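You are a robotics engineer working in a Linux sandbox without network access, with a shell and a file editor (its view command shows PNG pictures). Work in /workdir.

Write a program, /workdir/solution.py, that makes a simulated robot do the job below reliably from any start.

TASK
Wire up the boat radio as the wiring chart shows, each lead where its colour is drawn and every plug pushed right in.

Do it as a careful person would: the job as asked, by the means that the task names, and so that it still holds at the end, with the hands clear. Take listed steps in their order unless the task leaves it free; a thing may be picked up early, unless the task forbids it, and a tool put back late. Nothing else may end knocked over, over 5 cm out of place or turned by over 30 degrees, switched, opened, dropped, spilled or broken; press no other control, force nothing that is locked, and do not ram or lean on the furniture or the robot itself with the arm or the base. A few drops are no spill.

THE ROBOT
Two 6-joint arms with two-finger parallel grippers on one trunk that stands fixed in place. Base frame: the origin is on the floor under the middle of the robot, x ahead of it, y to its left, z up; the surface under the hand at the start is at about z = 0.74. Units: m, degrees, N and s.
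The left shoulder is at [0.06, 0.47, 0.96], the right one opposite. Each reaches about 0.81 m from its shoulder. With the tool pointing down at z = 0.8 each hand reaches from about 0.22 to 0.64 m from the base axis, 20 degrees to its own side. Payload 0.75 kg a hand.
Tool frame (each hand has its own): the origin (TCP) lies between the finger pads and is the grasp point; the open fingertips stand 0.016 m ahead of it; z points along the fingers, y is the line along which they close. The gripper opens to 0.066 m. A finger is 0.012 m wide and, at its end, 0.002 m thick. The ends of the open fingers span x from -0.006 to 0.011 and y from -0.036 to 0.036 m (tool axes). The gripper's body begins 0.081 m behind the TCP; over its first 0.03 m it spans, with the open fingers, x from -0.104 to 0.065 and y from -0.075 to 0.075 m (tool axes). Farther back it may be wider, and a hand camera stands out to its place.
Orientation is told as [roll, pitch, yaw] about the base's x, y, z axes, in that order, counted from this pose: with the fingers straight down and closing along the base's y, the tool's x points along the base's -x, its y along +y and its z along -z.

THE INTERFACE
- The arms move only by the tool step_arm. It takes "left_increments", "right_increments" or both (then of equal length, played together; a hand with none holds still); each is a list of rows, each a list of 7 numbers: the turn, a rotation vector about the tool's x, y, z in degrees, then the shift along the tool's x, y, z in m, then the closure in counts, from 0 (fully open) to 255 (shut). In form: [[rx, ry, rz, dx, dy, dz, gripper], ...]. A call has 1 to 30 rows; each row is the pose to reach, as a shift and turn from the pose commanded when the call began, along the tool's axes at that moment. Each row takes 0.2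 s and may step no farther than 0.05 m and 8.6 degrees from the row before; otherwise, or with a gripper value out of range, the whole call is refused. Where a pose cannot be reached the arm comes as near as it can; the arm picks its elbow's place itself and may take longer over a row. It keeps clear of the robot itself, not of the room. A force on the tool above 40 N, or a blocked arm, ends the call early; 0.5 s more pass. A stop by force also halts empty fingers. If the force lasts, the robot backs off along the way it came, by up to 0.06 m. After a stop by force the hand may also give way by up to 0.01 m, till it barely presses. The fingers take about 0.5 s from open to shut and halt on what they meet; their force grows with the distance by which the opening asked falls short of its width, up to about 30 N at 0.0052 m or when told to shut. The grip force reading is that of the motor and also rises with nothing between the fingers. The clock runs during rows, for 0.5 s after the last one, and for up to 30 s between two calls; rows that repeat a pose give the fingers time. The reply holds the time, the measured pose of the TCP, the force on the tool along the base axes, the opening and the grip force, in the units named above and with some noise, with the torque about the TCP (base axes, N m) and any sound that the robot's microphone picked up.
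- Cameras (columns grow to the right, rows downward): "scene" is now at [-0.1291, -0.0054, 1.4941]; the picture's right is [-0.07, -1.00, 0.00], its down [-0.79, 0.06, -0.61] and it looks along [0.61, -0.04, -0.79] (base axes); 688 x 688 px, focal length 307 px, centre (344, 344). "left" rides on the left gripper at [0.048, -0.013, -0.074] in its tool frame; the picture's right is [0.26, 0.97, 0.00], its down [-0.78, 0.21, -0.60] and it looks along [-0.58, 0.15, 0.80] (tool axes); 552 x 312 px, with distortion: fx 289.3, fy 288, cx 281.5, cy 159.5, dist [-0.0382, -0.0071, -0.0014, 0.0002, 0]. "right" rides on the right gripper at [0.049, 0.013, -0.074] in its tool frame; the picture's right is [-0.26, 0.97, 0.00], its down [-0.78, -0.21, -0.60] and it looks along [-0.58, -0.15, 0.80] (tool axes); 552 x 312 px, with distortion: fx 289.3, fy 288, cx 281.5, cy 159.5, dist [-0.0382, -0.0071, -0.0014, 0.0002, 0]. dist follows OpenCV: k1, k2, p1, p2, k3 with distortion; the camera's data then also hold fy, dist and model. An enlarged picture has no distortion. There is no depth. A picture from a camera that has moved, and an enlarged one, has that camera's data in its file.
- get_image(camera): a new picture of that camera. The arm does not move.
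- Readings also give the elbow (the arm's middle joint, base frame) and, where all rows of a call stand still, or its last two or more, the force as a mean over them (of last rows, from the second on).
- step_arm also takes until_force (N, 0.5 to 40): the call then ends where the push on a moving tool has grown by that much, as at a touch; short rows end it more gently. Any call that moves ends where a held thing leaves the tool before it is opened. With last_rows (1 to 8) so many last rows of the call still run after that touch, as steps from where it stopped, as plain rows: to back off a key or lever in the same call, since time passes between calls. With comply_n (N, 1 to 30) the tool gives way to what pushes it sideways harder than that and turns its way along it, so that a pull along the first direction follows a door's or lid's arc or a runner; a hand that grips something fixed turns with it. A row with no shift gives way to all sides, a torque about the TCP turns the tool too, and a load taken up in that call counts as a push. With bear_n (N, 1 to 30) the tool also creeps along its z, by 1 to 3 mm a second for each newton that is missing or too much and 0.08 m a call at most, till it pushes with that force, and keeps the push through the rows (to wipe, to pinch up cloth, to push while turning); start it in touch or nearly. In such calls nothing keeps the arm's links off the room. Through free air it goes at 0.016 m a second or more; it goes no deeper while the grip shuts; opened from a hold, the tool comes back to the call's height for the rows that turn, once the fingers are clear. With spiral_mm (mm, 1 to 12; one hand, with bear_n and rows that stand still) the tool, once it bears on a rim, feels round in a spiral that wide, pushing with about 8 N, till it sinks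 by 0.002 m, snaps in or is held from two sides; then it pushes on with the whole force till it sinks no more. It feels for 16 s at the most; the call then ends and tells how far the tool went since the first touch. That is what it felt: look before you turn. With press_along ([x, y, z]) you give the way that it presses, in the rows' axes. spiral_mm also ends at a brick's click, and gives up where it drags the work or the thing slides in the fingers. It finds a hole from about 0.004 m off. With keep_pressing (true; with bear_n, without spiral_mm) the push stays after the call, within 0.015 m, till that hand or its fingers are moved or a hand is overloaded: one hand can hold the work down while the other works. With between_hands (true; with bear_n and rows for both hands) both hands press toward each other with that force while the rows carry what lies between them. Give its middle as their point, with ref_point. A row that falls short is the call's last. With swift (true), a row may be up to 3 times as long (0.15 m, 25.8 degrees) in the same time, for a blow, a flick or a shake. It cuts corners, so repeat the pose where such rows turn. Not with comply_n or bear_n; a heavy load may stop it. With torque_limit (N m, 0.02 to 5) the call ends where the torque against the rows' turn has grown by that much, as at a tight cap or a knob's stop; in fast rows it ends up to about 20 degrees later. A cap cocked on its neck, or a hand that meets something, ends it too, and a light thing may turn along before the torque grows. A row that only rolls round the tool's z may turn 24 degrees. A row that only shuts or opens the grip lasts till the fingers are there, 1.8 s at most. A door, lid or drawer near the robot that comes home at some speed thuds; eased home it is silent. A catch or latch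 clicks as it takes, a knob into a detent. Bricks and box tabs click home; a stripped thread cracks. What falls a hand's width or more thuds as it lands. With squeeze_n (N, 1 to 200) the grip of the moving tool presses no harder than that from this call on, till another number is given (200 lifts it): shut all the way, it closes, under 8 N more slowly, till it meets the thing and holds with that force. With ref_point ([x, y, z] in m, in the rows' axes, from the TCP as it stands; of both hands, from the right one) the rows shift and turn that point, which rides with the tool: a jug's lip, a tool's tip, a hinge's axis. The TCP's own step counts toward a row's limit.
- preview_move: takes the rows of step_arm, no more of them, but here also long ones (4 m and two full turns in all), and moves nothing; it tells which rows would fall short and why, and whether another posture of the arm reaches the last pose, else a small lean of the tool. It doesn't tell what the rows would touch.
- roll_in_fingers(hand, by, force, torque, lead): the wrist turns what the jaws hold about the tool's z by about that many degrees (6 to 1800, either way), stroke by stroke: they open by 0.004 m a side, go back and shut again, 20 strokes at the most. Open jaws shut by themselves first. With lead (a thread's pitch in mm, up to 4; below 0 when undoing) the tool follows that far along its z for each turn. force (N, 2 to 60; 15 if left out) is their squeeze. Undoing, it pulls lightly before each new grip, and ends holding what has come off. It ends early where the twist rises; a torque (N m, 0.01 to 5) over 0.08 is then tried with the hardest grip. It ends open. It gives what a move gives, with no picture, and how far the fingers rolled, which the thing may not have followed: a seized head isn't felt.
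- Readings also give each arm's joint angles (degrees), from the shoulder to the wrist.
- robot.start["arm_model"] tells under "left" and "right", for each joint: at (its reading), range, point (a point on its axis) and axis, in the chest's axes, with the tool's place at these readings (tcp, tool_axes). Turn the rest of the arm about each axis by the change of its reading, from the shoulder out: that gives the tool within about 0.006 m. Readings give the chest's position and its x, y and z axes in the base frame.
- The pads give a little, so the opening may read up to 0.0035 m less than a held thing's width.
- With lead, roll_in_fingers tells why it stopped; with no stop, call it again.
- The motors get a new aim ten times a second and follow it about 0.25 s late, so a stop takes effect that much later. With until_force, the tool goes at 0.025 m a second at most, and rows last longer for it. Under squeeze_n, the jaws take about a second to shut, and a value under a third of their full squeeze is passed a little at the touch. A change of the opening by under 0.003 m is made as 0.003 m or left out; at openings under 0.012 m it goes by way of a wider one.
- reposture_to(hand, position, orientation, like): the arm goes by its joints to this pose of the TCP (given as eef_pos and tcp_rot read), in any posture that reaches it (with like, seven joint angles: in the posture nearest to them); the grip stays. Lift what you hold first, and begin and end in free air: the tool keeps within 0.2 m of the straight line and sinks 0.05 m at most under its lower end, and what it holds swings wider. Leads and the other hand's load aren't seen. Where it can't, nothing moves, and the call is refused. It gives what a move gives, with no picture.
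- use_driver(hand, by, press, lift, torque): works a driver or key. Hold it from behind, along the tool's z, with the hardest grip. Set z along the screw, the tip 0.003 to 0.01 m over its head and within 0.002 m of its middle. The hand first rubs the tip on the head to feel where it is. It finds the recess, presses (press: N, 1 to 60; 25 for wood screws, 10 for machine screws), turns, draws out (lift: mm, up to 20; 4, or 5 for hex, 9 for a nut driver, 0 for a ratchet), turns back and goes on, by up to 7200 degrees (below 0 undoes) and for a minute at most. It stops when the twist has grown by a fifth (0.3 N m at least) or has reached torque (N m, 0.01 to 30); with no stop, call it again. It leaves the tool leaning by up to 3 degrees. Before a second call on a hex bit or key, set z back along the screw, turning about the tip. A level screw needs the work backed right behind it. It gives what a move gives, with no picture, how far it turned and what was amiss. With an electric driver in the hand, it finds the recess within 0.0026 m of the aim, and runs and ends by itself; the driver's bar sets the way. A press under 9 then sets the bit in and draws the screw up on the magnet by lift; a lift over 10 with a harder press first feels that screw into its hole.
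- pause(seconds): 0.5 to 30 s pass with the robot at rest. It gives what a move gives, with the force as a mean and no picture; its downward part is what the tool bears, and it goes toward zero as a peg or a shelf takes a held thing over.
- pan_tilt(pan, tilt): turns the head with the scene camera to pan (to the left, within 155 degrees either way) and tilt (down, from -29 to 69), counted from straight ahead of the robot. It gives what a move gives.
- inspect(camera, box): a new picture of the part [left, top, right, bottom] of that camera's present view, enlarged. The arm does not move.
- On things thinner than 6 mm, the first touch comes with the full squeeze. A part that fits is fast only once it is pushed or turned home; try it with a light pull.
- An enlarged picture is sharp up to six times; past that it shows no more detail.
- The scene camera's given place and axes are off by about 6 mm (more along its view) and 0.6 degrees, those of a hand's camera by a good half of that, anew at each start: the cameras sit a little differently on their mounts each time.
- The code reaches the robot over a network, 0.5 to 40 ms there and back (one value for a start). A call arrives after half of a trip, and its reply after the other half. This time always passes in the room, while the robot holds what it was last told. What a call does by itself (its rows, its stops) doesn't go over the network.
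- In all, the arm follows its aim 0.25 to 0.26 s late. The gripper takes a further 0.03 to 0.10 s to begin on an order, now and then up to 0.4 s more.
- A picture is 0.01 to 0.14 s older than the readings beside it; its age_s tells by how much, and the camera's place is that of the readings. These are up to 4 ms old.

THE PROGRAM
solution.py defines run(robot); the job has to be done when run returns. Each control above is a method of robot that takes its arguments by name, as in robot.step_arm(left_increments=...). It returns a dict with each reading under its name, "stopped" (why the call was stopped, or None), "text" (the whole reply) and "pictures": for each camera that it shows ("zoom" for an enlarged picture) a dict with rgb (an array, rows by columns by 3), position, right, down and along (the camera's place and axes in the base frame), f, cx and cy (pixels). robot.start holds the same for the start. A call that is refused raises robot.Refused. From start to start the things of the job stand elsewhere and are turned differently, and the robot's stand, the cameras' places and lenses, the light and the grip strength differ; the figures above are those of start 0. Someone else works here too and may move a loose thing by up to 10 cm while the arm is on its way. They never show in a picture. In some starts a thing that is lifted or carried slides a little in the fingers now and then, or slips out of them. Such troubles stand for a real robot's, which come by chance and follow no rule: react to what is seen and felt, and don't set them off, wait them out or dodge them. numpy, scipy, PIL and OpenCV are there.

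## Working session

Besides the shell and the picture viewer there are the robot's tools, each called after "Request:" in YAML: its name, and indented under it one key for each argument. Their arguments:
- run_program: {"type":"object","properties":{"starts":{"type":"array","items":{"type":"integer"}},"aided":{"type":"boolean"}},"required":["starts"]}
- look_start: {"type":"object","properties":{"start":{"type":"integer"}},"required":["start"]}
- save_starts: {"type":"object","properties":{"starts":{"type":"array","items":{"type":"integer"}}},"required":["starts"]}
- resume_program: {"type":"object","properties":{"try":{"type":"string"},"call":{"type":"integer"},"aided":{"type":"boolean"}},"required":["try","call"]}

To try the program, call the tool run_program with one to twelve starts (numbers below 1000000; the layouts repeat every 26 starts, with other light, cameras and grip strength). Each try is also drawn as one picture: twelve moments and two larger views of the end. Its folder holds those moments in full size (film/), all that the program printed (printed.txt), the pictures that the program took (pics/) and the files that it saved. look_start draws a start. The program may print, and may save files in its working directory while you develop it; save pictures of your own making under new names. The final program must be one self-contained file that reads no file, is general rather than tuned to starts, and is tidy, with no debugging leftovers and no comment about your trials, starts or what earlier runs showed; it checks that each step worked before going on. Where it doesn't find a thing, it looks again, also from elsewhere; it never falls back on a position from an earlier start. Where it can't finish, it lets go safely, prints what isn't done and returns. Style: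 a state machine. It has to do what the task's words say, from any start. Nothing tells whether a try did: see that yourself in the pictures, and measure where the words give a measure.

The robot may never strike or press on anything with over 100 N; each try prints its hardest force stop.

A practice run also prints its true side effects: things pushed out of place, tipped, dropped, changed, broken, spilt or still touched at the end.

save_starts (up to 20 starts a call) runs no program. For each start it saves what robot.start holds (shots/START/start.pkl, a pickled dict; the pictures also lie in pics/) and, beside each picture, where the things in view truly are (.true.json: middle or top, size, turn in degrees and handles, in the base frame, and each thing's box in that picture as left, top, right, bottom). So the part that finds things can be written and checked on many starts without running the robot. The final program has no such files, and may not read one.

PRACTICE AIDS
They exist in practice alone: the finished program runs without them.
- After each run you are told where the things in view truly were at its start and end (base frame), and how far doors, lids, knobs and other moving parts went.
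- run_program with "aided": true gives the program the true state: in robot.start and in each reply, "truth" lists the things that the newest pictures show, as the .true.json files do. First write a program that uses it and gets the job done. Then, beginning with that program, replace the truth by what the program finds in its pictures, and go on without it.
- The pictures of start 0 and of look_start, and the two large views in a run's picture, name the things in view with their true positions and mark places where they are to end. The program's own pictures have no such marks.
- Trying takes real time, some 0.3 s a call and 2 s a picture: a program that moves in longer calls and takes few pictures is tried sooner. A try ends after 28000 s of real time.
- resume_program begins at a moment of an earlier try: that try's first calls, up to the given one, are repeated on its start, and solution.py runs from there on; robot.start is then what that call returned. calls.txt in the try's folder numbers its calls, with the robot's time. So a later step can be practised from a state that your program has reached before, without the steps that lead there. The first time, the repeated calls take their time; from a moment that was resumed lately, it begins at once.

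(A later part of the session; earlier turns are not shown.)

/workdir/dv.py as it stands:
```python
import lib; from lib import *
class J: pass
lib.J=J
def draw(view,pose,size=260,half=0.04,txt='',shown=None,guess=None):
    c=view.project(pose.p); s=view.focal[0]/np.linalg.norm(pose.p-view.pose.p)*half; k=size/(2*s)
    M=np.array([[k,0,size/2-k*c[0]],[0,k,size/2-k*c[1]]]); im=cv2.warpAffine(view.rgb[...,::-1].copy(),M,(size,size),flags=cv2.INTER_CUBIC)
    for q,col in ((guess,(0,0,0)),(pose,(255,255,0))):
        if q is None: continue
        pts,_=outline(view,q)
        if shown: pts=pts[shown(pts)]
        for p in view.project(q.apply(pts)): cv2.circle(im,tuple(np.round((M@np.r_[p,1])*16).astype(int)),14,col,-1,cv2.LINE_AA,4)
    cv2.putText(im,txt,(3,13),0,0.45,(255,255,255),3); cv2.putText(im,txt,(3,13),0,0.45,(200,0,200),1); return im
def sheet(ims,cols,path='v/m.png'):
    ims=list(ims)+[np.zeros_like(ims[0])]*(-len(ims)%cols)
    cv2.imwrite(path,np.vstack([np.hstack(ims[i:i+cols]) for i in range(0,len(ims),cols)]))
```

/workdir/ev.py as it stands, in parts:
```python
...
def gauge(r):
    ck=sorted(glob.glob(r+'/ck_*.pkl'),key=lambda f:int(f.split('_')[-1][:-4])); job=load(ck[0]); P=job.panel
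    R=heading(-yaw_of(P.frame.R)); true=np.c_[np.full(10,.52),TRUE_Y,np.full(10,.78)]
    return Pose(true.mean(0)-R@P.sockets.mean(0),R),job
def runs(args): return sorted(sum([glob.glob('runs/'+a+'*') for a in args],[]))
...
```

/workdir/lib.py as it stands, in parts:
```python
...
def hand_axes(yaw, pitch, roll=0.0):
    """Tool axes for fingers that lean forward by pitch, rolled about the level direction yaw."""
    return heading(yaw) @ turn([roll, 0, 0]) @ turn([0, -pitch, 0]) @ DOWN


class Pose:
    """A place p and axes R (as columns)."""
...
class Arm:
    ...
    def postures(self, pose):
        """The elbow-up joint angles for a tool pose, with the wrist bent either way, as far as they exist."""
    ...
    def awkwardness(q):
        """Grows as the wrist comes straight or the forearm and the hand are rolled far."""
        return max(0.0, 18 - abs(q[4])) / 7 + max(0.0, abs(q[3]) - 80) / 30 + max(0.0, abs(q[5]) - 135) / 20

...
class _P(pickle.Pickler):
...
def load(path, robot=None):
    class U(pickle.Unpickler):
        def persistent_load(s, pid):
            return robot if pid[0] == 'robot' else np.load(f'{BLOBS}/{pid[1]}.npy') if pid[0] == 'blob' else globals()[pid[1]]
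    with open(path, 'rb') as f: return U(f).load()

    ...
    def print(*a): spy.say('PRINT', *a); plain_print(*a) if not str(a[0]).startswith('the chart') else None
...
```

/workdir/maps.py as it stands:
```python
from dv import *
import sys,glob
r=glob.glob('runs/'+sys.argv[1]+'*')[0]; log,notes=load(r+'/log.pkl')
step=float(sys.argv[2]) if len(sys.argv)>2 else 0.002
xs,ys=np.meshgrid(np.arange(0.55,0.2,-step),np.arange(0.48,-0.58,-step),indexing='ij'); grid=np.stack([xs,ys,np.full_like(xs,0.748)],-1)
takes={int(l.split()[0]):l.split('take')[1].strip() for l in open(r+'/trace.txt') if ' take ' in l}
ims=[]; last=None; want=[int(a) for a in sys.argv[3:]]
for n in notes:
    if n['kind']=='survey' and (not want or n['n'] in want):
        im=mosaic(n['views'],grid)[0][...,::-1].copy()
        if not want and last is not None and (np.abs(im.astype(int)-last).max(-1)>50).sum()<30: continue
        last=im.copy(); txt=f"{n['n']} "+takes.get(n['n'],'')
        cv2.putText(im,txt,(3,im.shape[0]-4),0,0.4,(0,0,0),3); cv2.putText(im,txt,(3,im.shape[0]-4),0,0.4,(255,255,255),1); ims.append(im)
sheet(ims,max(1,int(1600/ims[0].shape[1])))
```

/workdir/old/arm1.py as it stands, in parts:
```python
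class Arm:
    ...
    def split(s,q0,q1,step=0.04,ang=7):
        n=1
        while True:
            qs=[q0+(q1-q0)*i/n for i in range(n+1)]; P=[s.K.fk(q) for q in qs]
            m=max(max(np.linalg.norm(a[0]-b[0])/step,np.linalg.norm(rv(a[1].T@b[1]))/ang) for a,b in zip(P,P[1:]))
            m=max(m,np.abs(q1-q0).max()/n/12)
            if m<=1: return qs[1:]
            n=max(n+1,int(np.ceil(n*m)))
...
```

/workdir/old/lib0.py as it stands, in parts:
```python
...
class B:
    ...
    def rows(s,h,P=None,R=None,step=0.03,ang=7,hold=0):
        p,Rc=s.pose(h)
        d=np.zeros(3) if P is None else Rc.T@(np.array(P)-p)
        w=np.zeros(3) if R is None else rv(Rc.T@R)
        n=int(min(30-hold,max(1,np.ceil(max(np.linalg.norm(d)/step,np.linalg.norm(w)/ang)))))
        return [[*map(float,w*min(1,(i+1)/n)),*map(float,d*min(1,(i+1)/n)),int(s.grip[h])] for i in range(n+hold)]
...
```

View /workdir/v/m.png

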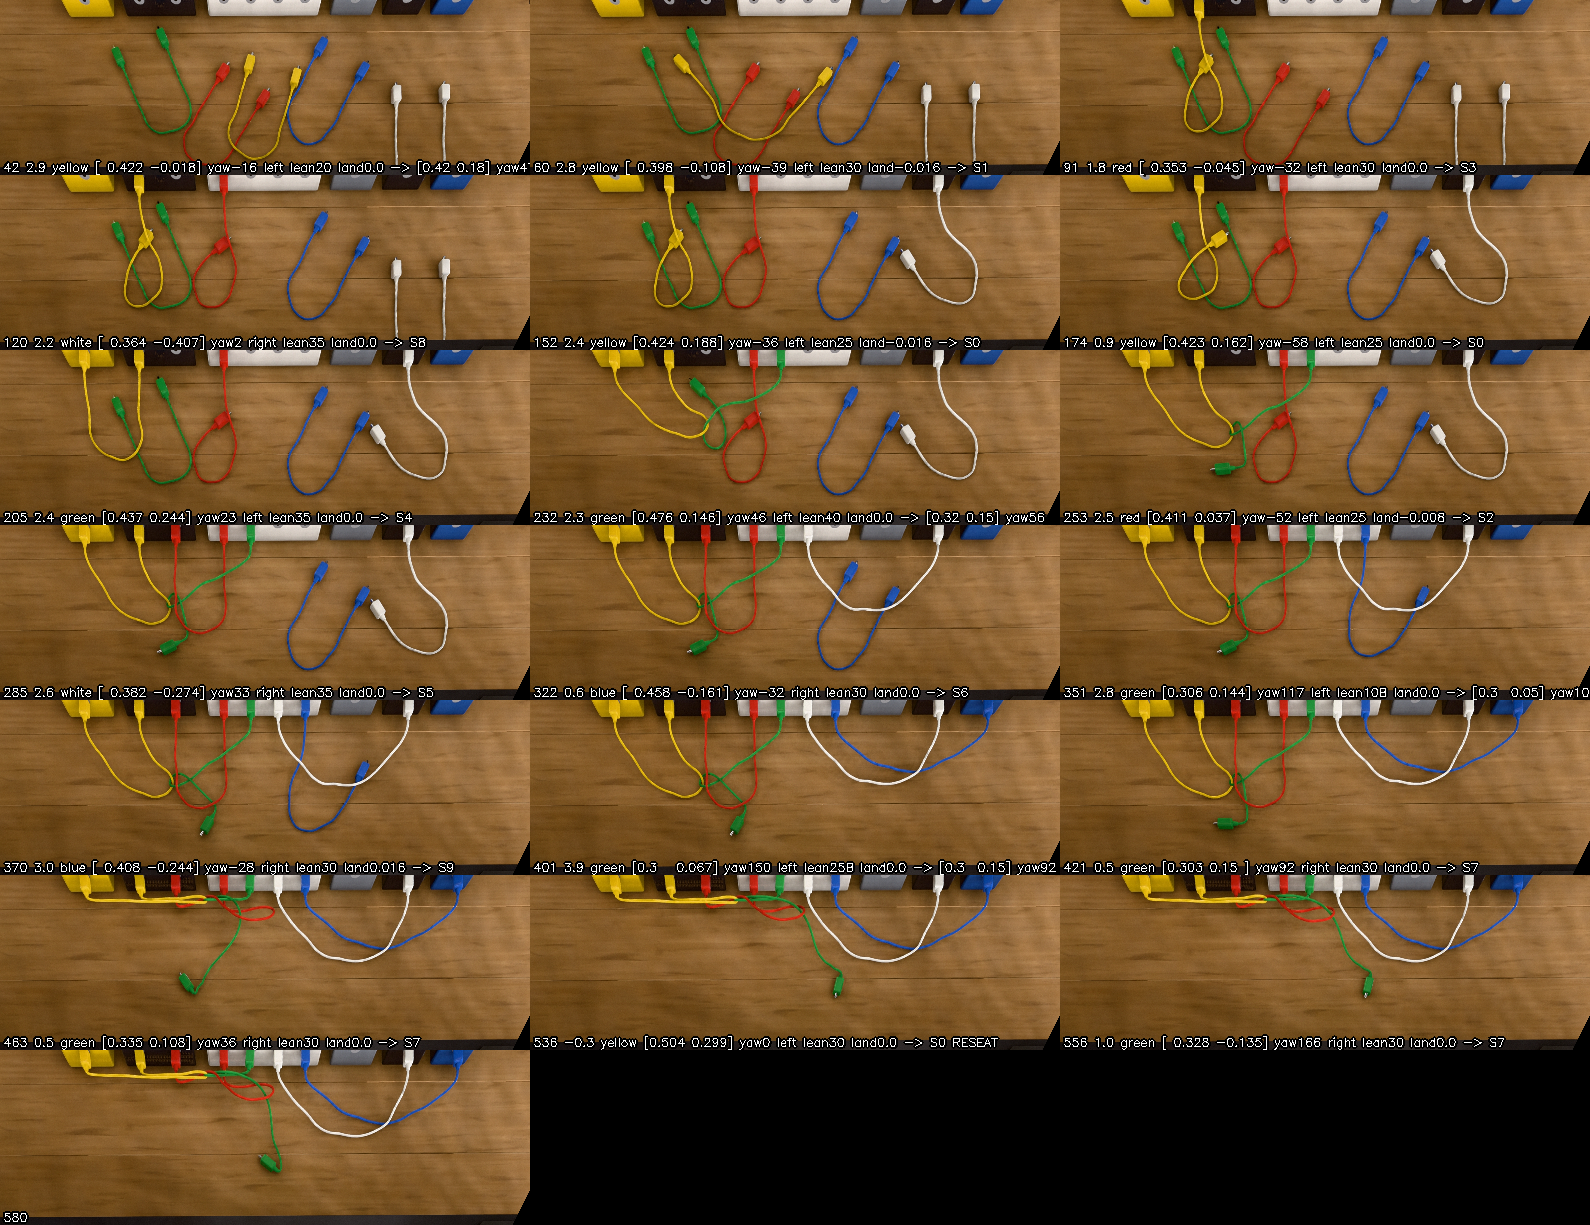

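```bash
cd /workdir && python3 maps.py 021_start3 && sed -n '/ 285 /,$p' runs/021_start3/trace.txt | cut -c1-200 | head -90
```

```text
 285  407.2   gaps 0:0.4 1:0.6 2:-0.4 3:0.4 4:0.4 loose gwwbb cpu 1.1
 285  407.2   true y1(182,0) y1(180,1) r0 r0 g0
 285  407.2 choose 
 285  407.2 take 0.9 green [ 0.438 -0.013] yaw57 right lean30 land0.016 -> S7
 288  413.6   fit share 0.56 moved [ 1.4 -0.7 -0.3] [-0.2  0.3  0.5] w 29.9 vs truth [-0.8  5.3 -0.3] 0.8 -0.4
 288  413.6   fit share 0.53 moved [ 1.6 -2.6 -2.2] [-5.8  1.2 -0.1] w 29.9 vs truth [-1.3  4.4  0.8] 0.2 -1.1
 288  413.6   fit share 0.58 moved [ 0.1 -4.5 -3.3] [-7.8  4.6  1.2] w 29.9 vs truth [-3.5  2.2  3.7] 1.2 -4.7
 293  420.5 PRINT take: the green plug is not in the fingers (they are 0.0000 m apart)
 293  420.5 recover 
 293  420.5 let_go 
 295  423.2 survey 
 300  428.3   gaps 0:0.4 1:0.6 2:-0.7 3:0.3 4:1.4 loose gwwbb cpu 1.1
 300  428.3   true y1(182,0) y1(180,1) r0 r0 g1(0,3)
 300  428.3 choose 
 300  428.3 take 0.2 green [ 0.475 -0.046] yaw-14 right lean30 land0.0 -> S7
 303  434.8   fit share 0.79 moved [ 1.  -0.2 -0.4] [-0.3  1.2 -2.1] w 29.9 vs truth [-1.2  4.6 -0.4] 0.0 -1.2
 306  439.2 PRINT take: the green plug is not in the fingers (they are 0.0000 m apart)
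 306  439.2 recover 
 306  439.2 let_go 
 308  442.0 survey 
 313  447.1   gaps 0:0.4 1:0.6 2:-0.8 3:0.4 4:1.2 loose gwwbb cpu 1.1
 313  447.1   true y1(182,0) y1(180,1) r0 r0 g1(-3,3)
 313  447.1 choose 
 313  447.1 take 1.4 green [ 0.475 -0.046] yaw-14 right lean25 land0.0 -> S7
 316  453.5   fit share 0.82 moved [ 1.3  0.1 -0.3] [-0.3  0.9 -1.9] w 29.9 vs truth [-0.8  4.8 -0.3] 0.3 -0.9
 318  456.4 STOP stopped in row 5 (right hand): the force on the tool passed its limit at 40 N (the readings are from after the stop); the commanded pose is now the measured one
 318  456.4 PRINT take: the right arm was stopped: stopped in row 5 (right hand): the force on the tool passed its limit at 40 N (the readings are from after the stop); the commanded pose is now the m
 318  456.4 recover 
 318  456.4 let_go 
 320  459.5 survey 
 325  464.6   gaps 0:0.4 1:0.6 2:-0.5 3:0.4 4:1.6 loose gwwbb cpu 1.1
 325  464.6   true y1(182,0) y1(180,1) r0 r0 g1(-3,3)
 325  464.6 choose 
 325  464.6 take 2.4 green [ 0.475 -0.046] yaw-14 right lean35 land0.0 -> S7
 328  471.1   fit share 0.71 moved [ 1.8 -0.7 -0.1] [-0.3 -0.1 -2.5] w 29.9 vs truth [-0.4  4.  -0.1] -0.3 0.1
 328  471.1   fit share 0.65 moved [ 3.5  0.  -2.6] [-2.   0.1 -1.7] w 29.9 vs truth [-1.   4.4  0.4] 0.5 -0.0
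 328  471.1   fit share 0.65 moved [ 3.   0.9 -4. ] [-1.4  4.2 -4.4] w 29.9 vs truth [-4.5  5.6  3. ] -2.2 -4.1
 333  477.7 PRINT take: the green plug is not in the fingers (they are 0.0000 m apart)
 333  477.7 recover 
 333  477.7 let_go 
 335  480.4 survey 
 340  485.5   gaps 0:0.4 1:0.6 2:-0.4 3:0.4 4:1.3 loose gwwbb cpu 1.1
 340  485.5   true y1(182,0) y1(180,1) r0 r0 g1(-3,3)
 340  485.5 choose 
 340  485.5 take 2.9 blue [ 0.434 -0.422] yaw-1 right lean35 land0.0 -> S6
 343  491.2   fit share 0.99 moved [-1.   0.4 -0. ] [0.7 0.5 0.1] w 29.9 vs truth [ 2.5  3.7 -0. ] 1.1 -0.5
 350  505.1 PRINT take: the blue plug is not in the fingers (they are 0.0000 m apart)
 350  505.1 recover 
 350  505.1 let_go 
 353  510.6 survey 
 357  513.1   gaps 0:0.4 1:0.6 2:-0.7 3:0.4 4:1.4 loose gwwbb cpu 1.1
 357  513.1   true y1(182,0) y1(180,1) r0 r0 g1(-3,3)
 357  513.1 choose 
 357  513.1 take 4.1 blue [ 0.366 -0.499] yaw-72 right lean30 land0.0 -> S9
 360  521.5   fit share 0.70 moved [-2.6  0.6 -0.1] [ 0.4  0.5 -1.2] w 29.9 vs truth [ 4.7  3.4 -1.1] -0.3 2.5
 360  521.5   fit share 0.76 moved [ 0.1  1.7 -2.1] [ 2.2 10.9 -0.7] w 29.9 vs truth [ 4.7  3.2 -0.1] 0.3 -7.9
 360  521.5   fit share 0.69 moved [ 0.7  3.  -2.3] [ 4.3 13.  -0.4] w 29.9 vs truth [3.5 5.7 3.7] 1.0 -10.0
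 367  535.4 PRINT take: the blue plug is not in the fingers (they are 0.0000 m apart)
 367  535.4 recover 
 367  535.4 let_go 
 370  540.0 survey 
 374  543.4   gaps 0:0.4 1:0.6 2:-0.7 3:0.4 4:1.4 loose gwwbb cpu 1.1
 374  543.4   true y1(182,0) y1(180,1) r0 r0 g1(-3,3)
 374  543.4 choose 
 374  543.4 take 4.2 white [ 0.421 -0.466] yaw-30 right lean30 land0.0 -> S8
 377  551.9   fit share 0.58 moved [-1.9  2.3  0.1] [ 0.7 -0.1  1.6] w 29.9 vs truth [3.8 5.4 0.1] 1.8 0.1
 377  551.9   fit share 0.58 moved [-0.9  1.9 -0.5] [ 1.8 -0.5  0.8] w 29.9 vs truth [2.3 6.4 2.5] 1.0 0.5
 377  551.9   fit share 0.59 moved [ 0.7  1.3 -1.4] [-0.6  2.8  0.1] w 29.9 vs truth [0.5 7.5 5.6] 0.3 -2.8
 384  569.8 PRINT take: the white plug is not in the fingers (they are 0.0000 m apart)
 384  569.8 recover 
 384  569.8 let_go 
 387  574.5 survey 
 391  577.1   gaps 0:0.4 1:0.6 2:-0.7 3:0.3 4:1.3 loose gwwbb cpu 1.1
 391  577.1   true y1(182,0) y1(180,1) r0 r0 g1(-3,3)
 391  577.1 choose 
 391  577.1 take 4.8 blue [ 0.434 -0.422] yaw-2 right lean30 land0.0 -> S6
 392  582.1 PRINT take: row 2 steps farther than a row can; nothing moved
 392  582.1 recover 
 392  582.1 let_go 
 395  586.6 survey 
 399  589.2   gaps 0:0.4 1:0.6 2:-0.7 3:0.4 4:1.3 loose gwwbb cpu 1.2
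 399  589.2   true y1(182,0) y1(180,1) r0 r0 g1(-3,3)
 399  589.2 choose 
 399  589.2 take 4.9 white [ 0.468 -0.382] yaw-31 right lean20 land0.0 -> [ 0.42 -0.1 ] yaw57
 402  596.2   fit share 0.99 moved [-1.3  1.8  0.3] [ 1.3 -0.3  1.9] w 29.9 vs truth [3.3 5.5 0.3] 0.7 0.4
 409  611.5 PRINT take: the white plug is not in the fingers (they are 0.0000 m apart)
 409  611.5 recover 
 409  611.5 let_go 
 412  616.1 survey 
 416  619.1   gaps 0:0.4 1:0.6 2:-0.5 3:0.4 4:1.4 loose gwwbb cpu 1.1
```

View /workdir/v/m.png

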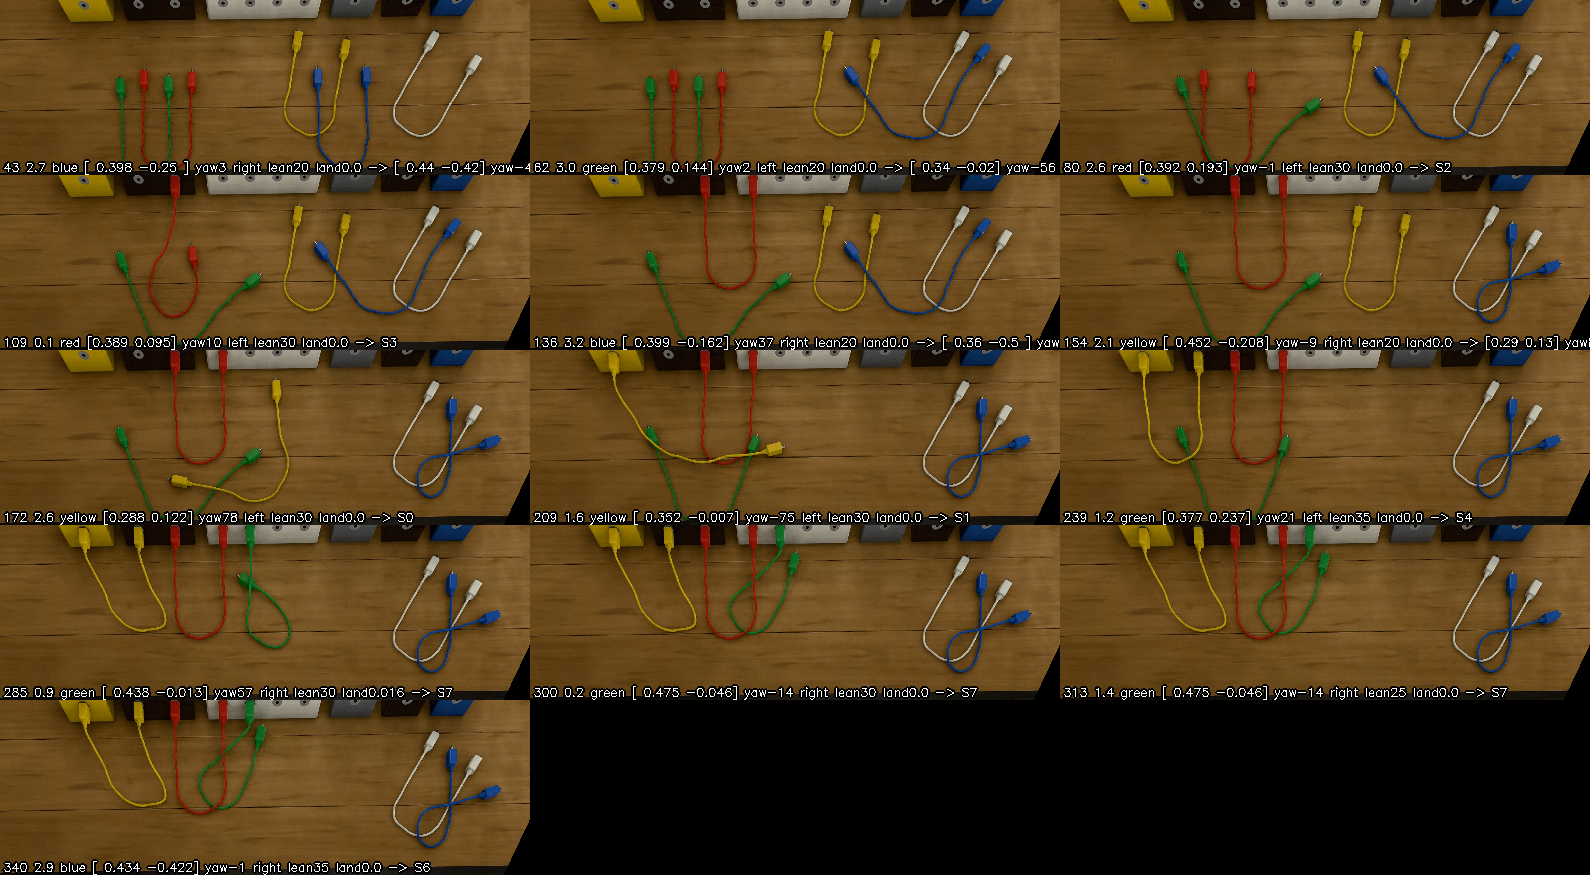

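```bash
cd /workdir && cat ev.py dv.py && sed -n '285,310p;340,352p' runs/021_start3/calls.txt | cut -c1-150; ls runs/021_start3/pics | sed -n '150,200p' | tr '\n' ' '
```

```text
from dv import *
import sys,glob
TRUE_Y=np.array([.295,.19,.12,.028,-.024,-.0765,-.1283,-.225,-.325,-.42])
def gauge(r):
    ck=sorted(glob.glob(r+'/ck_*.pkl'),key=lambda f:int(f.split('_')[-1][:-4])); job=load(ck[0]); P=job.panel
    R=heading(-yaw_of(P.frame.R)); true=np.c_[np.full(10,.52),TRUE_Y,np.full(10,.78)]
    return Pose(true.mean(0)-R@P.sockets.mean(0),R),job
def runs(args): return sorted(sum([glob.glob('runs/'+a+'*') for a in args],[]))
def err(G,plug,t):
    e=G@plug; T=true_pose(t); return np.r_[T.local(e.p)*1000, wrap(yaw_of(e.R)-yaw_of(T.R)), 90+np.degrees(np.arcsin(e.R[2,0]))-t['tilt']]
if __name__=='__main__':
    for r in runs(sys.argv[1:]):
        G,job=gauge(r); log,notes=load(r+'/log.pkl'); print(r)
        for n in notes:
            if n['kind']!='fit': continue
            v=n['view']; T=G.inverse()@true_pose(n['truth'])
            if n['hold'] is None:
                hsv=lambda c:cv2.cvtColor(np.float32(c).reshape(1,-1,3)/255,cv2.COLOR_RGB2HSV)[0]
                top=hsv(own_colour(v,n['plug']))[0]; rear=hsv(v.sample(n['plug'].apply([[[-0.015,0.004,0.006]]]))[0])[0]; wood=hsv(v.sample(n['plug'].apply([[[0.0,0.02,-0.008]]]))[0])[0]
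                print(f"\n{n['n']:4d} {n['colour']:6s} {n['side'][0]} top %3.0f %.2f %.2f rear %3.0f %.2f %.2f wood %3.0f %.2f %.2f"%(*top,*rear,*wood),'g',err(G,n['guess'],n['truth'])[:2].round(1),end=' ')
            print('|%.2f'%n['share'],err(G,n['plug'],n['truth'])[:3].round(1),end=' ')
        print()
import lib; from lib import *
class J: pass
lib.J=J
def draw(view,pose,size=260,half=0.04,txt='',shown=None,guess=None):
    c=view.project(pose.p); s=view.focal[0]/np.linalg.norm(pose.p-view.pose.p)*half; k=size/(2*s)
    M=np.array([[k,0,size/2-k*c[0]],[0,k,size/2-k*c[1]]]); im=cv2.warpAffine(view.rgb[...,::-1].copy(),M,(size,size),flags=cv2.INTER_CUBIC)
    for q,col in ((guess,(0,0,0)),(pose,(255,255,0))):
        if q is None: continue
        pts,_=outline(view,q)
        if shown: pts=pts[shown(pts)]
        for p in view.project(q.apply(pts)): cv2.circle(im,tuple(np.round((M@np.r_[p,1])*16).astype(int)),14,col,-1,cv2.LINE_AA,4)
    cv2.putText(im,txt,(3,13),0,0.45,(255,255,255),3); cv2.putText(im,txt,(3,13),0,0.45,(200,0,200),1); return im
def sheet(ims,cols,path='v/m.png'):
    ims=list(ims)+[np.zeros_like(ims[0])]*(-len(ims)%cols)
    cv2.imwrite(path,np.vstack([np.hstack(ims[i:i+cols]) for i in range(0,len(ims),cols)]))
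285 407.3 s inspect
286 412.3 s step_arm
287 413.6 s step_arm
288 413.6 s get_image
289 415.0 s step_arm
290 416.3 s step_arm
291 417.8 s step_arm
292 419.3 s step_arm
293 420.5 s step_arm
294 421.6 s step_arm
295 423.2 s step_arm
296 424.5 s step_arm
297 428.3 s step_arm
298 428.3 s inspect
299 428.3 s inspect
300 428.3 s inspect
301 433.4 s step_arm
302 434.8 s step_arm
303 434.8 s get_image
304 436.1 s step_arm
305 437.6 s step_arm
306 439.2 s step_arm
307 440.4 s step_arm
308 442.0 s step_arm
309 443.4 s step_arm
310 447.1 s step_arm
340 485.6 s inspect
341 489.5 s step_arm
342 491.2 s step_arm
343 491.2 s get_image
344 492.0 s step_arm
345 494.8 s step_arm
346 497.4 s step_arm
347 499.9 s step_arm
348 502.3 s step_arm
349 503.8 s step_arm
350 505.1 s step_arm
351 506.5 s step_arm
352 508.6 s step_arm
274_zoom.png 275_zoom.json 275_zoom.png 278_left.json 278_left.png 284_left.json 284_left.png 288_left.json 288_left.png 290_left.json 290_left.png 322_zoom.json 322_zoom.png 323_zoom.json 323_zoom.png 324_zoom.json 324_zoom.png 328_right.json 328_right.png 338_zoom.json 338_zoom.png 339_zoom.json 339_zoom.png 340_zoom.json 340_zoom.png 343_right.json 343_right.png 352_zoom.json 352_zoom.png 353_zoom.json 353_zoom.png 354_zoom.json 354_zoom.png 357_right.json 357_right.png 365_zoom.json 365_zoom.png 366_zoom.json 366_zoom.png 367_zoom.json 367_zoom.png 370_right.json 370_right.png 381_zoom.json 381_zoom.png 382_zoom.json 382_zoom.png 383_zoom.json 383_zoom.png 386_right.json 386_right.png 
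```

```bash
cd /workdir && cat > t14.py <<'E'
from dv import *
import sys,glob
r=glob.glob('runs/'+sys.argv[1]+'*')[0]; log,notes=load(r+'/log.pkl')
a,b=int(sys.argv[2]),int(sys.argv[3])
base=int(sys.argv[4]) if len(sys.argv)>4 else 0
for i in range(a,b):
    name,k,rep=log[i-base-1]
    if name!='step_arm': print(i,name); continue
    side='left' if 'left_increments' in k else 'right'; rows=k[side+'_increments']
    print(i,side,len(rows),np.round(rows[-1],3),'->',np.round(rep[side+'_eef_pos'],4),rep[side+'_tcp_rot'],'F',rep[side+'_contact_force'],'w',rep[side+'_gripper_width'],'q',rep[side+'_joint angles'],'t',rep['time_s'], (rep['stopped'] or '')[:40])
    extra=[l for l in rep['text'].split('\n') if ':' not in l[:25] or 'short' in l or 'reach' in l]
    if extra: print('      ',extra[:3])
E
python3 t14.py 021_start3 286 309 | cut -c1-300; python3 t14.py 021_start3 341 352 | cut -c1-300
```

```text
286 right 16 [-15.717 -25.048 -56.109  -0.084   0.389   0.211 140.   ] -> [ 0.4305 -0.0401  0.8239] [2.0, -28.8, 53.5] F [-5.0, -5.2, 1.7] w 0.0299 q [47.6, 36.0, 0.0, 88.3, 10.4, 27.7, -14.5] t 412.3 
       ["right joints allow a turn about the tool's z of: [190.0, -160.0]"]
287 right 4 [  0.119   0.964   0.383   0.025  -0.004   0.031 140.   ] -> [ 0.4304 -0.0411  0.7894] [2.4, -28.7, 53.2] F [1.1, -0.3, 3.5] w 0.0299 q [47.4, 39.8, 0.0, 89.0, 13.1, 23.4, -17.2] t 413.6 
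       ["right joints allow a turn about the tool's z of: [190.0, -160.0]"]
288 get_image
289 right 4 [  0.02   -0.281  -0.879  -0.032   0.001   0.024 140.   ] -> [ 0.452  -0.0136  0.7792] [2.1, -28.1, 53.6] F [-7.4, -9.4, 3.4] w 0.0299 q [47.7, 46.8, 0.0, 77.0, 10.0, 28.9, -14.0] t 415.0 
       ["right joints allow a turn about the tool's z of: [190.0, -160.0]"]
290 right 4 [ -0.167  -1.182  -0.076  -0.006   0.002  -0.008 140.   ] -> [ 0.4531 -0.0118  0.7798] [2.2, -28.9, 53.8] F [4.7, 3.3, -0.7] w 0.0299 q [47.7, 46.8, 0.0, 77.2, 10.9, 27.9, -15.1] t 416.3 
       ["right joints allow a turn about the tool's z of: [190.0, -160.0]"]
291 right 5 [  0.036   0.602   0.025   0.015  -0.001   0.027 140.   ] -> [ 0.452  -0.0088  0.7601] [2.0, -29.2, 53.8] F [-4.1, -4.8, 3.8] w 0.0299 q [48.0, 49.3, 0.0, 76.7, 11.3, 25.6, -15.3] t 417.8 
       ["right joints allow a turn about the tool's z of: [190.0, -160.0]"]
292 right 5 [  0.209  -0.348   0.161   0.011  -0.004  -0.016 140.   ] -> [ 0.442  -0.023   0.7562] [1.8, -28.9, 54.4] F [6.5, 7.8, -2.8] w 0.0299 q [47.8, 47.0, 0.0, 82.2, 12.8, 22.8, -17.6] t 419.3 
       ["right joints allow a turn about the tool's z of: [190.0, -160.0]"]
293 right 3 [ -0.052   0.348  -0.406   0.002   0.002   0.005 255.   ] -> [ 0.445  -0.0258  0.7565] [1.6, -28.9, 54.2] F [1.5, -0.4, 0.4] w 0.0 q [47.4, 47.0, 0.0, 82.2, 12.8, 22.8, -17.8] t 420.5 
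       ["right joints allow a turn about the tool's z of: [190.0, -160.0]"]
294 right 3 [  0.199  -0.007   0.155   0.     -0.004  -0.001 140.   ] -> [ 0.4451 -0.0259  0.7566] [1.5, -28.9, 54.4] F [-0.1, 0.3, 0.0] w 0.0299 q [47.4, 47.0, 0.0, 82.2, 12.6, 22.8, -17.9] t 421.6 
       ["right joints allow a turn about the tool's z of: [190.0, -160.0]"]
295 right 5 [  0.023  -0.201  -0.027  -0.001  -0.001  -0.044 140.   ] -> [ 0.4336 -0.044   0.7882] [1.7, -28.3, 54.3] F [4.9, 6.6, -5.7] w 0.0299 q [46.9, 40.2, 0.0, 88.4, 12.6, 24.1, -18.1] t 423.2 
       ["right joints allow a turn about the tool's z of: [190.0, -150.0]"]
296 right 4 [  0.067  -0.386  -0.416  -0.021   0.003  -0.03  140.   ] -> [ 0.4318 -0.0439  0.8191] [1.3, -28.2, 54.6] F [1.4, 0.7, -4.3] w 0.0299 q [47.2, 36.4, 0.0, 88.3, 10.4, 27.9, -15.8] t 424.5 
       ["right joints allow a turn about the tool's z of: [190.0, -160.0]"]
297 right 16 [ 15.579  26.22   57.024   0.232  -0.127  -0.356 140.   ] -> [ 0.3246 -0.425   1.0207] [1.2, 0.8, -2.9] F [1.0, 0.4, -4.2] w 0.0299 q [8.7, -16.2, 0.0, 114.7, 1.3, 82.1, 11.3] t 428.3 
       ["right joints allow a turn about the tool's z of: [160.0, -180.0]"]
298 inspect
299 inspect
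300 inspect
301 right 16 [  4.121 -29.322  13.502  -0.085   0.378   0.21  140.   ] -> [ 0.4336 -0.0532  0.8216] [-0.3, -29.4, -17.4] F [-4.4, -7.9, 1.7] w 0.0299 q [57.9, 46.0, 0.0, 69.6, -32.9, 61.0, 90.8] t 433.4 
       ["right joints allow a turn about the tool's z of: [80.0, -260.0]"]
302 right 4 [ -0.01    0.068  -0.266  -0.007   0.007   0.041 140.   ] -> [ 0.4581 -0.0523  0.7894] [-0.2, -29.5, -17.2] F [-6.2, -7.5, 2.6] w 0.0299 q [55.7, 51.9, 0.0, 64.7, -33.3, 58.9, 89.4] t 434.8 
       ["right joints allow a turn about the tool's z of: [80.0, -260.0]"]
303 get_image
304 right 4 [  1.477   0.466   2.093  -0.012  -0.001   0.018 140.   ] -> [ 0.4777 -0.0581  0.7804] [-0.5, -29.1, -19.3] F [-6.6, -9.4, 1.8] w 0.0299 q [53.8, 55.3, 0.0, 59.7, -32.4, 60.6, 88.2] t 436.1 
       ["right joints allow a turn about the tool's z of: [80.0, -260.0]"]
305 right 5 [  0.337  -0.147  -0.101   0.013  -0.004   0.022 140.   ] -> [ 0.4785 -0.0561  0.7759] [0.4, -30.0, -20.0] F [-12.7, -11.9, 23.4] w 0.0262 q [54.0, 56.0, 0.0, 59.7, -33.6, 59.7, 90.1] t 437.6 
       ["right joints allow a turn about the tool's z of: [80.0, -260.0]"]
306 right 3 [ -1.035  -0.602   0.491  -0.008   0.006  -0.017 255.   ] -> [ 0.4784 -0.0543  0.7754] [0.8, -29.9, -20.0] F [-0.7, -1.5, 2.7] w 0.0 q [54.1, 56.0, 0.0, 59.8, -33.6, 59.2, 90.1] t 439.2 
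       ["right joints allow a turn about the tool's z of: [80.0, -260.0]"]
307 right 3 [ -0.461   0.058  -0.03    0.001   0.002   0.    140.   ] -> [ 0.4778 -0.0551  0.7748] [0.3, -29.7, -19.7] F [-7.6, -8.7, 9.1] w 0.0282 q [54.1, 56.0, 0.0, 59.8, -33.4, 59.6, 89.8] t 440.4 
       ["right joints allow a turn about the tool's z of: [80.0, -260.0]"]
308 right 5 [  0.343   0.208   0.036   0.     -0.002  -0.044 140.   ] -> [ 0.4567 -0.0509  0.7963] [-0.9, -29.3, -19.3] F [6.3, 7.8, -3.8] w 0.0299 q [56.1, 52.6, 0.0, 62.0, -32.5, 62.5, 90.1] t 442.0 
       ["right joints allow a turn about the tool's z of: [80.0, -260.0]"]
341 right 13 [ -0.777 -34.697  -0.088  -0.091   0.004   0.204 140.   ] -> [ 0.4014 -0.4161  0.8404] [11.2, -31.2, -7.3] F [-1.8, -1.2, 1.3] w 0.0299 q [6.8, 2.2, 0.0, 144.0, 74.2, 3.9, -62.2] t 489.5 
       ["right hand out of reach, approached as far as the arm can: row 10 (row 10: the arm can't take that pose from this posture; short by 0.005 m and 1.0 degrees)", "right joints allow a turn about the tool's z of: [260.0, -110.0]"]
342 right 9 [  0.952   0.969   0.079   0.026  -0.006   0.028 140.   ] -> [ 0.3974 -0.4125  0.8212] [11.2, -28.8, -6.7] F [-0.6, -0.1, 0.3] w 0.0299 q [7.2, 6.0, 0.0, 143.9, 94.0, 4.3, -81.9] t 491.2 
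       ["right hand out of reach, approached as far as the arm can: row 6 (row 6: the arm can't take that pose from this posture; short by 0.008 m and 1.0 degrees)", "right joints allow a turn about the tool's z of: [280.0, -90.0]"]
343 get_image
344 right 11 [ -0.086  -0.133  -0.038  -0.013   0.001   0.017 140.   ] -> [ 0.395  -0.4129  0.8197] [11.4, -28.0, -7.3] F [2.7, 0.9, -1.3] w 0.0299 q [7.1, 5.9, 0.0, 144.0, 85.4, 4.4, -72.7] t 492.0 
       ["right hand out of reach, approached as far as the arm can: row 1 (row 1: the arm can't take that pose from this posture; short by 0.013 m and 4.0 degrees)", "right joints allow a turn about the tool's z of: [250.0, -120.0]"]
345 right 10 [  0.   0.   0.   0.   0.   0. 140.] -> [ 0.3942 -0.4136  0.8203] [10.8, -27.7, -6.3] F [-0.5, -1.0, 0.1] w 0.0299 q [7.0, 5.7, 0.0, 143.8, 73.7, 4.6, -61.9] t 494.8 
       ["right joints allow a turn about the tool's z of: [250.0, -110.0]"]
346 right 9 [ -0.  -0.   0.  -0.  -0.   0. 140.] -> [ 0.3927 -0.413   0.8198] [10.9, -27.3, -5.9] F [-2.2, 0.2, -0.2] w 0.0299 q [6.9, 5.7, 0.0, 143.8, 71.2, 5.2, -59.8] t 497.4 
       ["right joints allow a turn about the tool's z of: [250.0, -110.0]"]
347 right 9 [  0.   0.   0.   0.   0.   0. 140.] -> [ 0.3945 -0.4141  0.8209] [11.2, -27.6, -7.1] F [-0.4, -0.5, 1.2] w 0.0299 q [6.8, 5.6, 0.0, 143.8, 73.8, 4.8, -61.5] t 499.9 
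       ["right joints allow a turn about the tool's z of: [250.0, -110.0]"]
348 right 11 [  0.229   0.037  -0.005   0.012  -0.001   0.018 140.   ] -> [ 0.387  -0.4097  0.8132] [9.6, -26.1, -4.2] F [0.0, -1.6, 0.9] w 0.0299 q [7.9, 6.5, 0.0, 144.1, 64.2, 4.6, -53.3] t 502.3 
       ["right hand out of reach, approached as far as the arm can: row 8 (row 8: the arm can't take that pose from this posture; short by 0.007 m and 1.0 degrees)", "right joints allow a turn about the tool's z of: [240.0, -120.0]"]
349 right 4 [ -9.322   6.767  -0.094  -0.001   0.021  -0.072 140.   ] -> [ 0.3509 -0.3984  0.8714] [18.3, -18.2, -3.4] F [-0.6, 1.3, -3.3] w 0.0299 q [3.1, -7.9, 0.0, 143.3, 35.0, 29.0, -25.1] t 503.8 
       ["right joints allow a turn about the tool's z of: [200.0, -150.0]"]
350 right 3 [  0.  -0.   0.  -0.   0.   0. 255.] -> [ 0.3515 -0.3974  0.8731] [18.7, -18.6, -3.3] F [1.5, 0.6, -3.3] w 0.0 q [3.1, -8.1, 0.0, 143.3, 35.7, 29.2, -25.8] t 505.1 
       ["right joints allow a turn about the tool's z of: [200.0, -150.0]"]
351 right 4 [ -9.032   7.743   1.057   0.007   0.021  -0.068 255.   ] -> [ 0.3215 -0.3973  0.9363] [27.2, -10.9, -1.3] F [-0.8, 0.5, -4.7] w 0.0 q [-4.6, -17.0, 0.0, 137.8, 34.5, 55.5, -25.1] t 506.5 
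       ["right joints allow a turn about the tool's z of: [200.0, -150.0]"]
```

```bash
cd /workdir && cat > t15.py <<'E'
from ev import *
G,job=gauge('runs/021_start3'); arm=job.arms['right']
print(arm.limits, arm.links, arm.points, np.linalg.norm(arm.rest.p-arm.points[4]))
log,notes=load('runs/021_start3/log.pkl')
import re
for r in runs(['01','02']):
    try: log,notes=load(r+'/log.pkl')
    except Exception as e: continue
    for i,(name,k,rep) in enumerate(log):
        if 'out of reach' in rep.get('text',''):
            side='left' if 'left_increments' in k else 'right'
            print(r,i+1,side,rep[side+'_joint angles'],re.search(r'out of reach.*',rep['text']).group(0)[45:170])
for z in (1.15,1.22,1.28):
  print('z',z)
  for y in (-0.55,-0.47,-0.35,-0.2,-0.1,0,0.1,0.2):
    out=[]
    for lean in (30,45,60,75,90,105,120):
        best=None
        for yaw in range(-30,91,15):
            ps=arm.postures(Pose([0.40,y,z],hand_axes(yaw,lean)))
            ps=[q for q in ps if q[2]<138]
            if ps:
                q=min(ps,key=arm.awkwardness); c=arm.awkwardness(q)+abs(yaw)/200
                if best is None or c<best[0]: best=(c,yaw,q)
        out.append('%3d:%s'%(lean,'   --        ' if best is None else 'y%3d e%3d w%3d'%(best[1],best[2][2],best[2][4])))
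    print('%5.2f'%y,' '.join(out))
E
python3 t15.py
```

```text
[[-175.  175.]
 [-104.   70.]
 [   2.  178.]
 [-175.  175.]
 [-105.  126.]
 [-175.  175.]] [0.3059 0.2999] [[ 0.06   -0.4699  0.9119]
 [ 0.06   -0.4699  0.9599]
 [ 0.1191 -0.3989  1.2515]
 [ 0.247  -0.2454  1.2605]
 [ 0.3109 -0.1687  1.2651]
 [ 0.3098 -0.17    1.1603]] 0.1998266748960208
runs/021_start3 341 right [6.8, 2.2, 0.0, 144.0, 74.2, 3.9, -62.2] n: row 10 (row 10: the arm can't take that pose from this posture; short by 0.005 m and 1.0 degrees)
runs/021_start3 342 right [7.2, 6.0, 0.0, 143.9, 94.0, 4.3, -81.9] n: row 6 (row 6: the arm can't take that pose from this posture; short by 0.008 m and 1.0 degrees)
runs/021_start3 344 right [7.1, 5.9, 0.0, 144.0, 85.4, 4.4, -72.7] n: row 1 (row 1: the arm can't take that pose from this posture; short by 0.013 m and 4.0 degrees)
runs/021_start3 348 right [7.9, 6.5, 0.0, 144.1, 64.2, 4.6, -53.3] n: row 8 (row 8: the arm can't take that pose from this posture; short by 0.007 m and 1.0 degrees)
z 1.15
-0.55  30:y  0 e 97 w 73  45:y  0 e109 w 55  60:y  0 e122 w 39  75:y  0 e133 w 29  90:y 15 e137 w-59 105:y 30 e135 w-86 120:y 60 e119 w117
-0.47  30:y  0 e 99 w 71  45:y  0 e111 w 53  60:y  0 e124 w 32  75:y-15 e133 w 33  90:y-30 e137 w-62 105:y 45 e135 w-89 120:y 75 e120 w119
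-0.35  30:y  0 e 94 w 74  45:y  0 e107 w 58  60:y  0 e119 w 45  75:y  0 e130 w 38  90:y-15 e132 w-66 105:y-30 e129 w-91 120:y 90 e119 w115
-0.20  30:y  0 e 75 w 82  45:y  0 e 89 w 69  60:y  0 e100 w 61  75:y  0 e110 w 59  90:y  0 e118 w-64 105:y  0 e123 w-75 120:y  0 e125 w-89
-0.10  30:y  0 e 50 w 92  45:y  0 e 67 w 78  60:y  0 e 80 w 69  75:y  0 e 90 w 66  90:y 15 e108 w-53 105:y  0 e103 w-78 120:y  0 e104 w-89
 0.00  30:   --          45:y 15 e 43 w 78  60:y  0 e 46 w 79  75:y  0 e 61 w 73  90:y 15 e 85 w-56 105:y  0 e 76 w-78 120:y  0 e 77 w-86
 0.10  30:   --          45:   --          60:y 45 e 47 w 45  75:y 15 e 34 w 64  90:y 30 e 67 w-41 105:y 15 e 56 w-62 120:y 15 e 56 w-69
 0.20  30:   --          45:   --          60:   --          75:   --          90:y 75 e 38 w 16 105:y 45 e 39 w-28 120:y 60 e 41 w-36
z 1.22
-0.55  30:y  0 e 79 w 86  45:y  0 e 93 w 68  60:y  0 e107 w 50  75:y  0 e119 w 35  90:y  0 e130 w-29 105:y 15 e134 w-62 120:y 30 e132 w-89
-0.47  30:y  0 e 81 w 85  45:y  0 e 95 w 65  60:y  0 e109 w 45  75:y  0 e121 w 23  90:y-15 e131 w-34 105:y-30 e134 w-66 120:y 45 e132 w-92
-0.35  30:y  0 e 76 w 87  45:y  0 e 91 w 70  60:y  0 e104 w 54  75:y  0 e117 w 43  90:y  0 e127 w-40 105:y  0 e135 w-49 120:y-15 e134 w-81
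-0.20  30:y  0 e 54 w 97  45:y  0 e 71 w 80  60:y  0 e 86 w 69  75:y  0 e 98 w 62  90:y 15 e115 w-41 105:y  0 e115 w-69 120:y  0 e119 w-80
-0.10  30:y 45 e 36 w 94  45:y  0 e 44 w 91  60:y  0 e 64 w 77  75:y  0 e 78 w 70  90:y 30 e105 w-29 105:y  0 e 95 w-73 120:y  0 e 99 w-82
 0.00  30:   --          45:   --          60:y 15 e 42 w 72  75:y  0 e 42 w 78  90:y 30 e 85 w-35 105:y  0 e 67 w-74 120:y  0 e 71 w-79
 0.10  30:   --          45:   --          60:   --          75:y 30 e 35 w 52  90:y 30 e 54 w 40 105:y 15 e 44 w-58 120:y 15 e 47 w-62
 0.20  30:   --          45:   --          60:   --          75:   --          90:   --         105:   --         120:   --        
z 1.28
-0.55  30:y  0 e 58 w 99  45:y  0 e 76 w 79  60:y  0 e 92 w 60  75:y  0 e106 w 42  90:y  0 e118 w 30 105:y  0 e128 w-32 120:y  0 e134 w-49
-0.47  30:y  0 e 61 w 98  45:y  0 e 79 w 77  60:y  0 e 94 w 56  75:y  0 e108 w 34  90:y-15 e119 w 35 105:y-15 e128 w-36 120:y  0 e136 w-41
-0.35  30:y  0 e 55 w101  45:y  0 e 74 w 81  60:y  0 e 90 w 63  75:y  0 e104 w 49  90:y  0 e116 w 41 105:y  0 e125 w-42 120:y  0 e131 w-55
-0.20  30:   --          45:y  0 e 50 w 92  60:y  0 e 70 w 77  75:y  0 e 85 w 66  90:y  0 e 97 w 62 105:y  0 e106 w-64 120:y  0 e111 w-72
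-0.10  30:   --          45:y 30 e 36 w 86  60:y  0 e 42 w 86  75:y  0 e 63 w 74  90:y  0 e 76 w 69 105:y  0 e 86 w-70 120:y  0 e 91 w-76
 0.00  30:   --          45:   --          60:y 45 e 39 w 62  75:y 15 e 43 w 65  90:y  0 e 40 w 74 105:y  0 e 55 w-71 120:y  0 e 62 w-74
 0.10  30:   --          45:   --          60:   --          75:   --          90:y 30 e 35 w 44 105:y 30 e 50 w-39 120:y 30 e 53 w-46
 0.20  30:   --          45:   --          60:   --          75:   --          90:   --         105:   --         120:   --        
```

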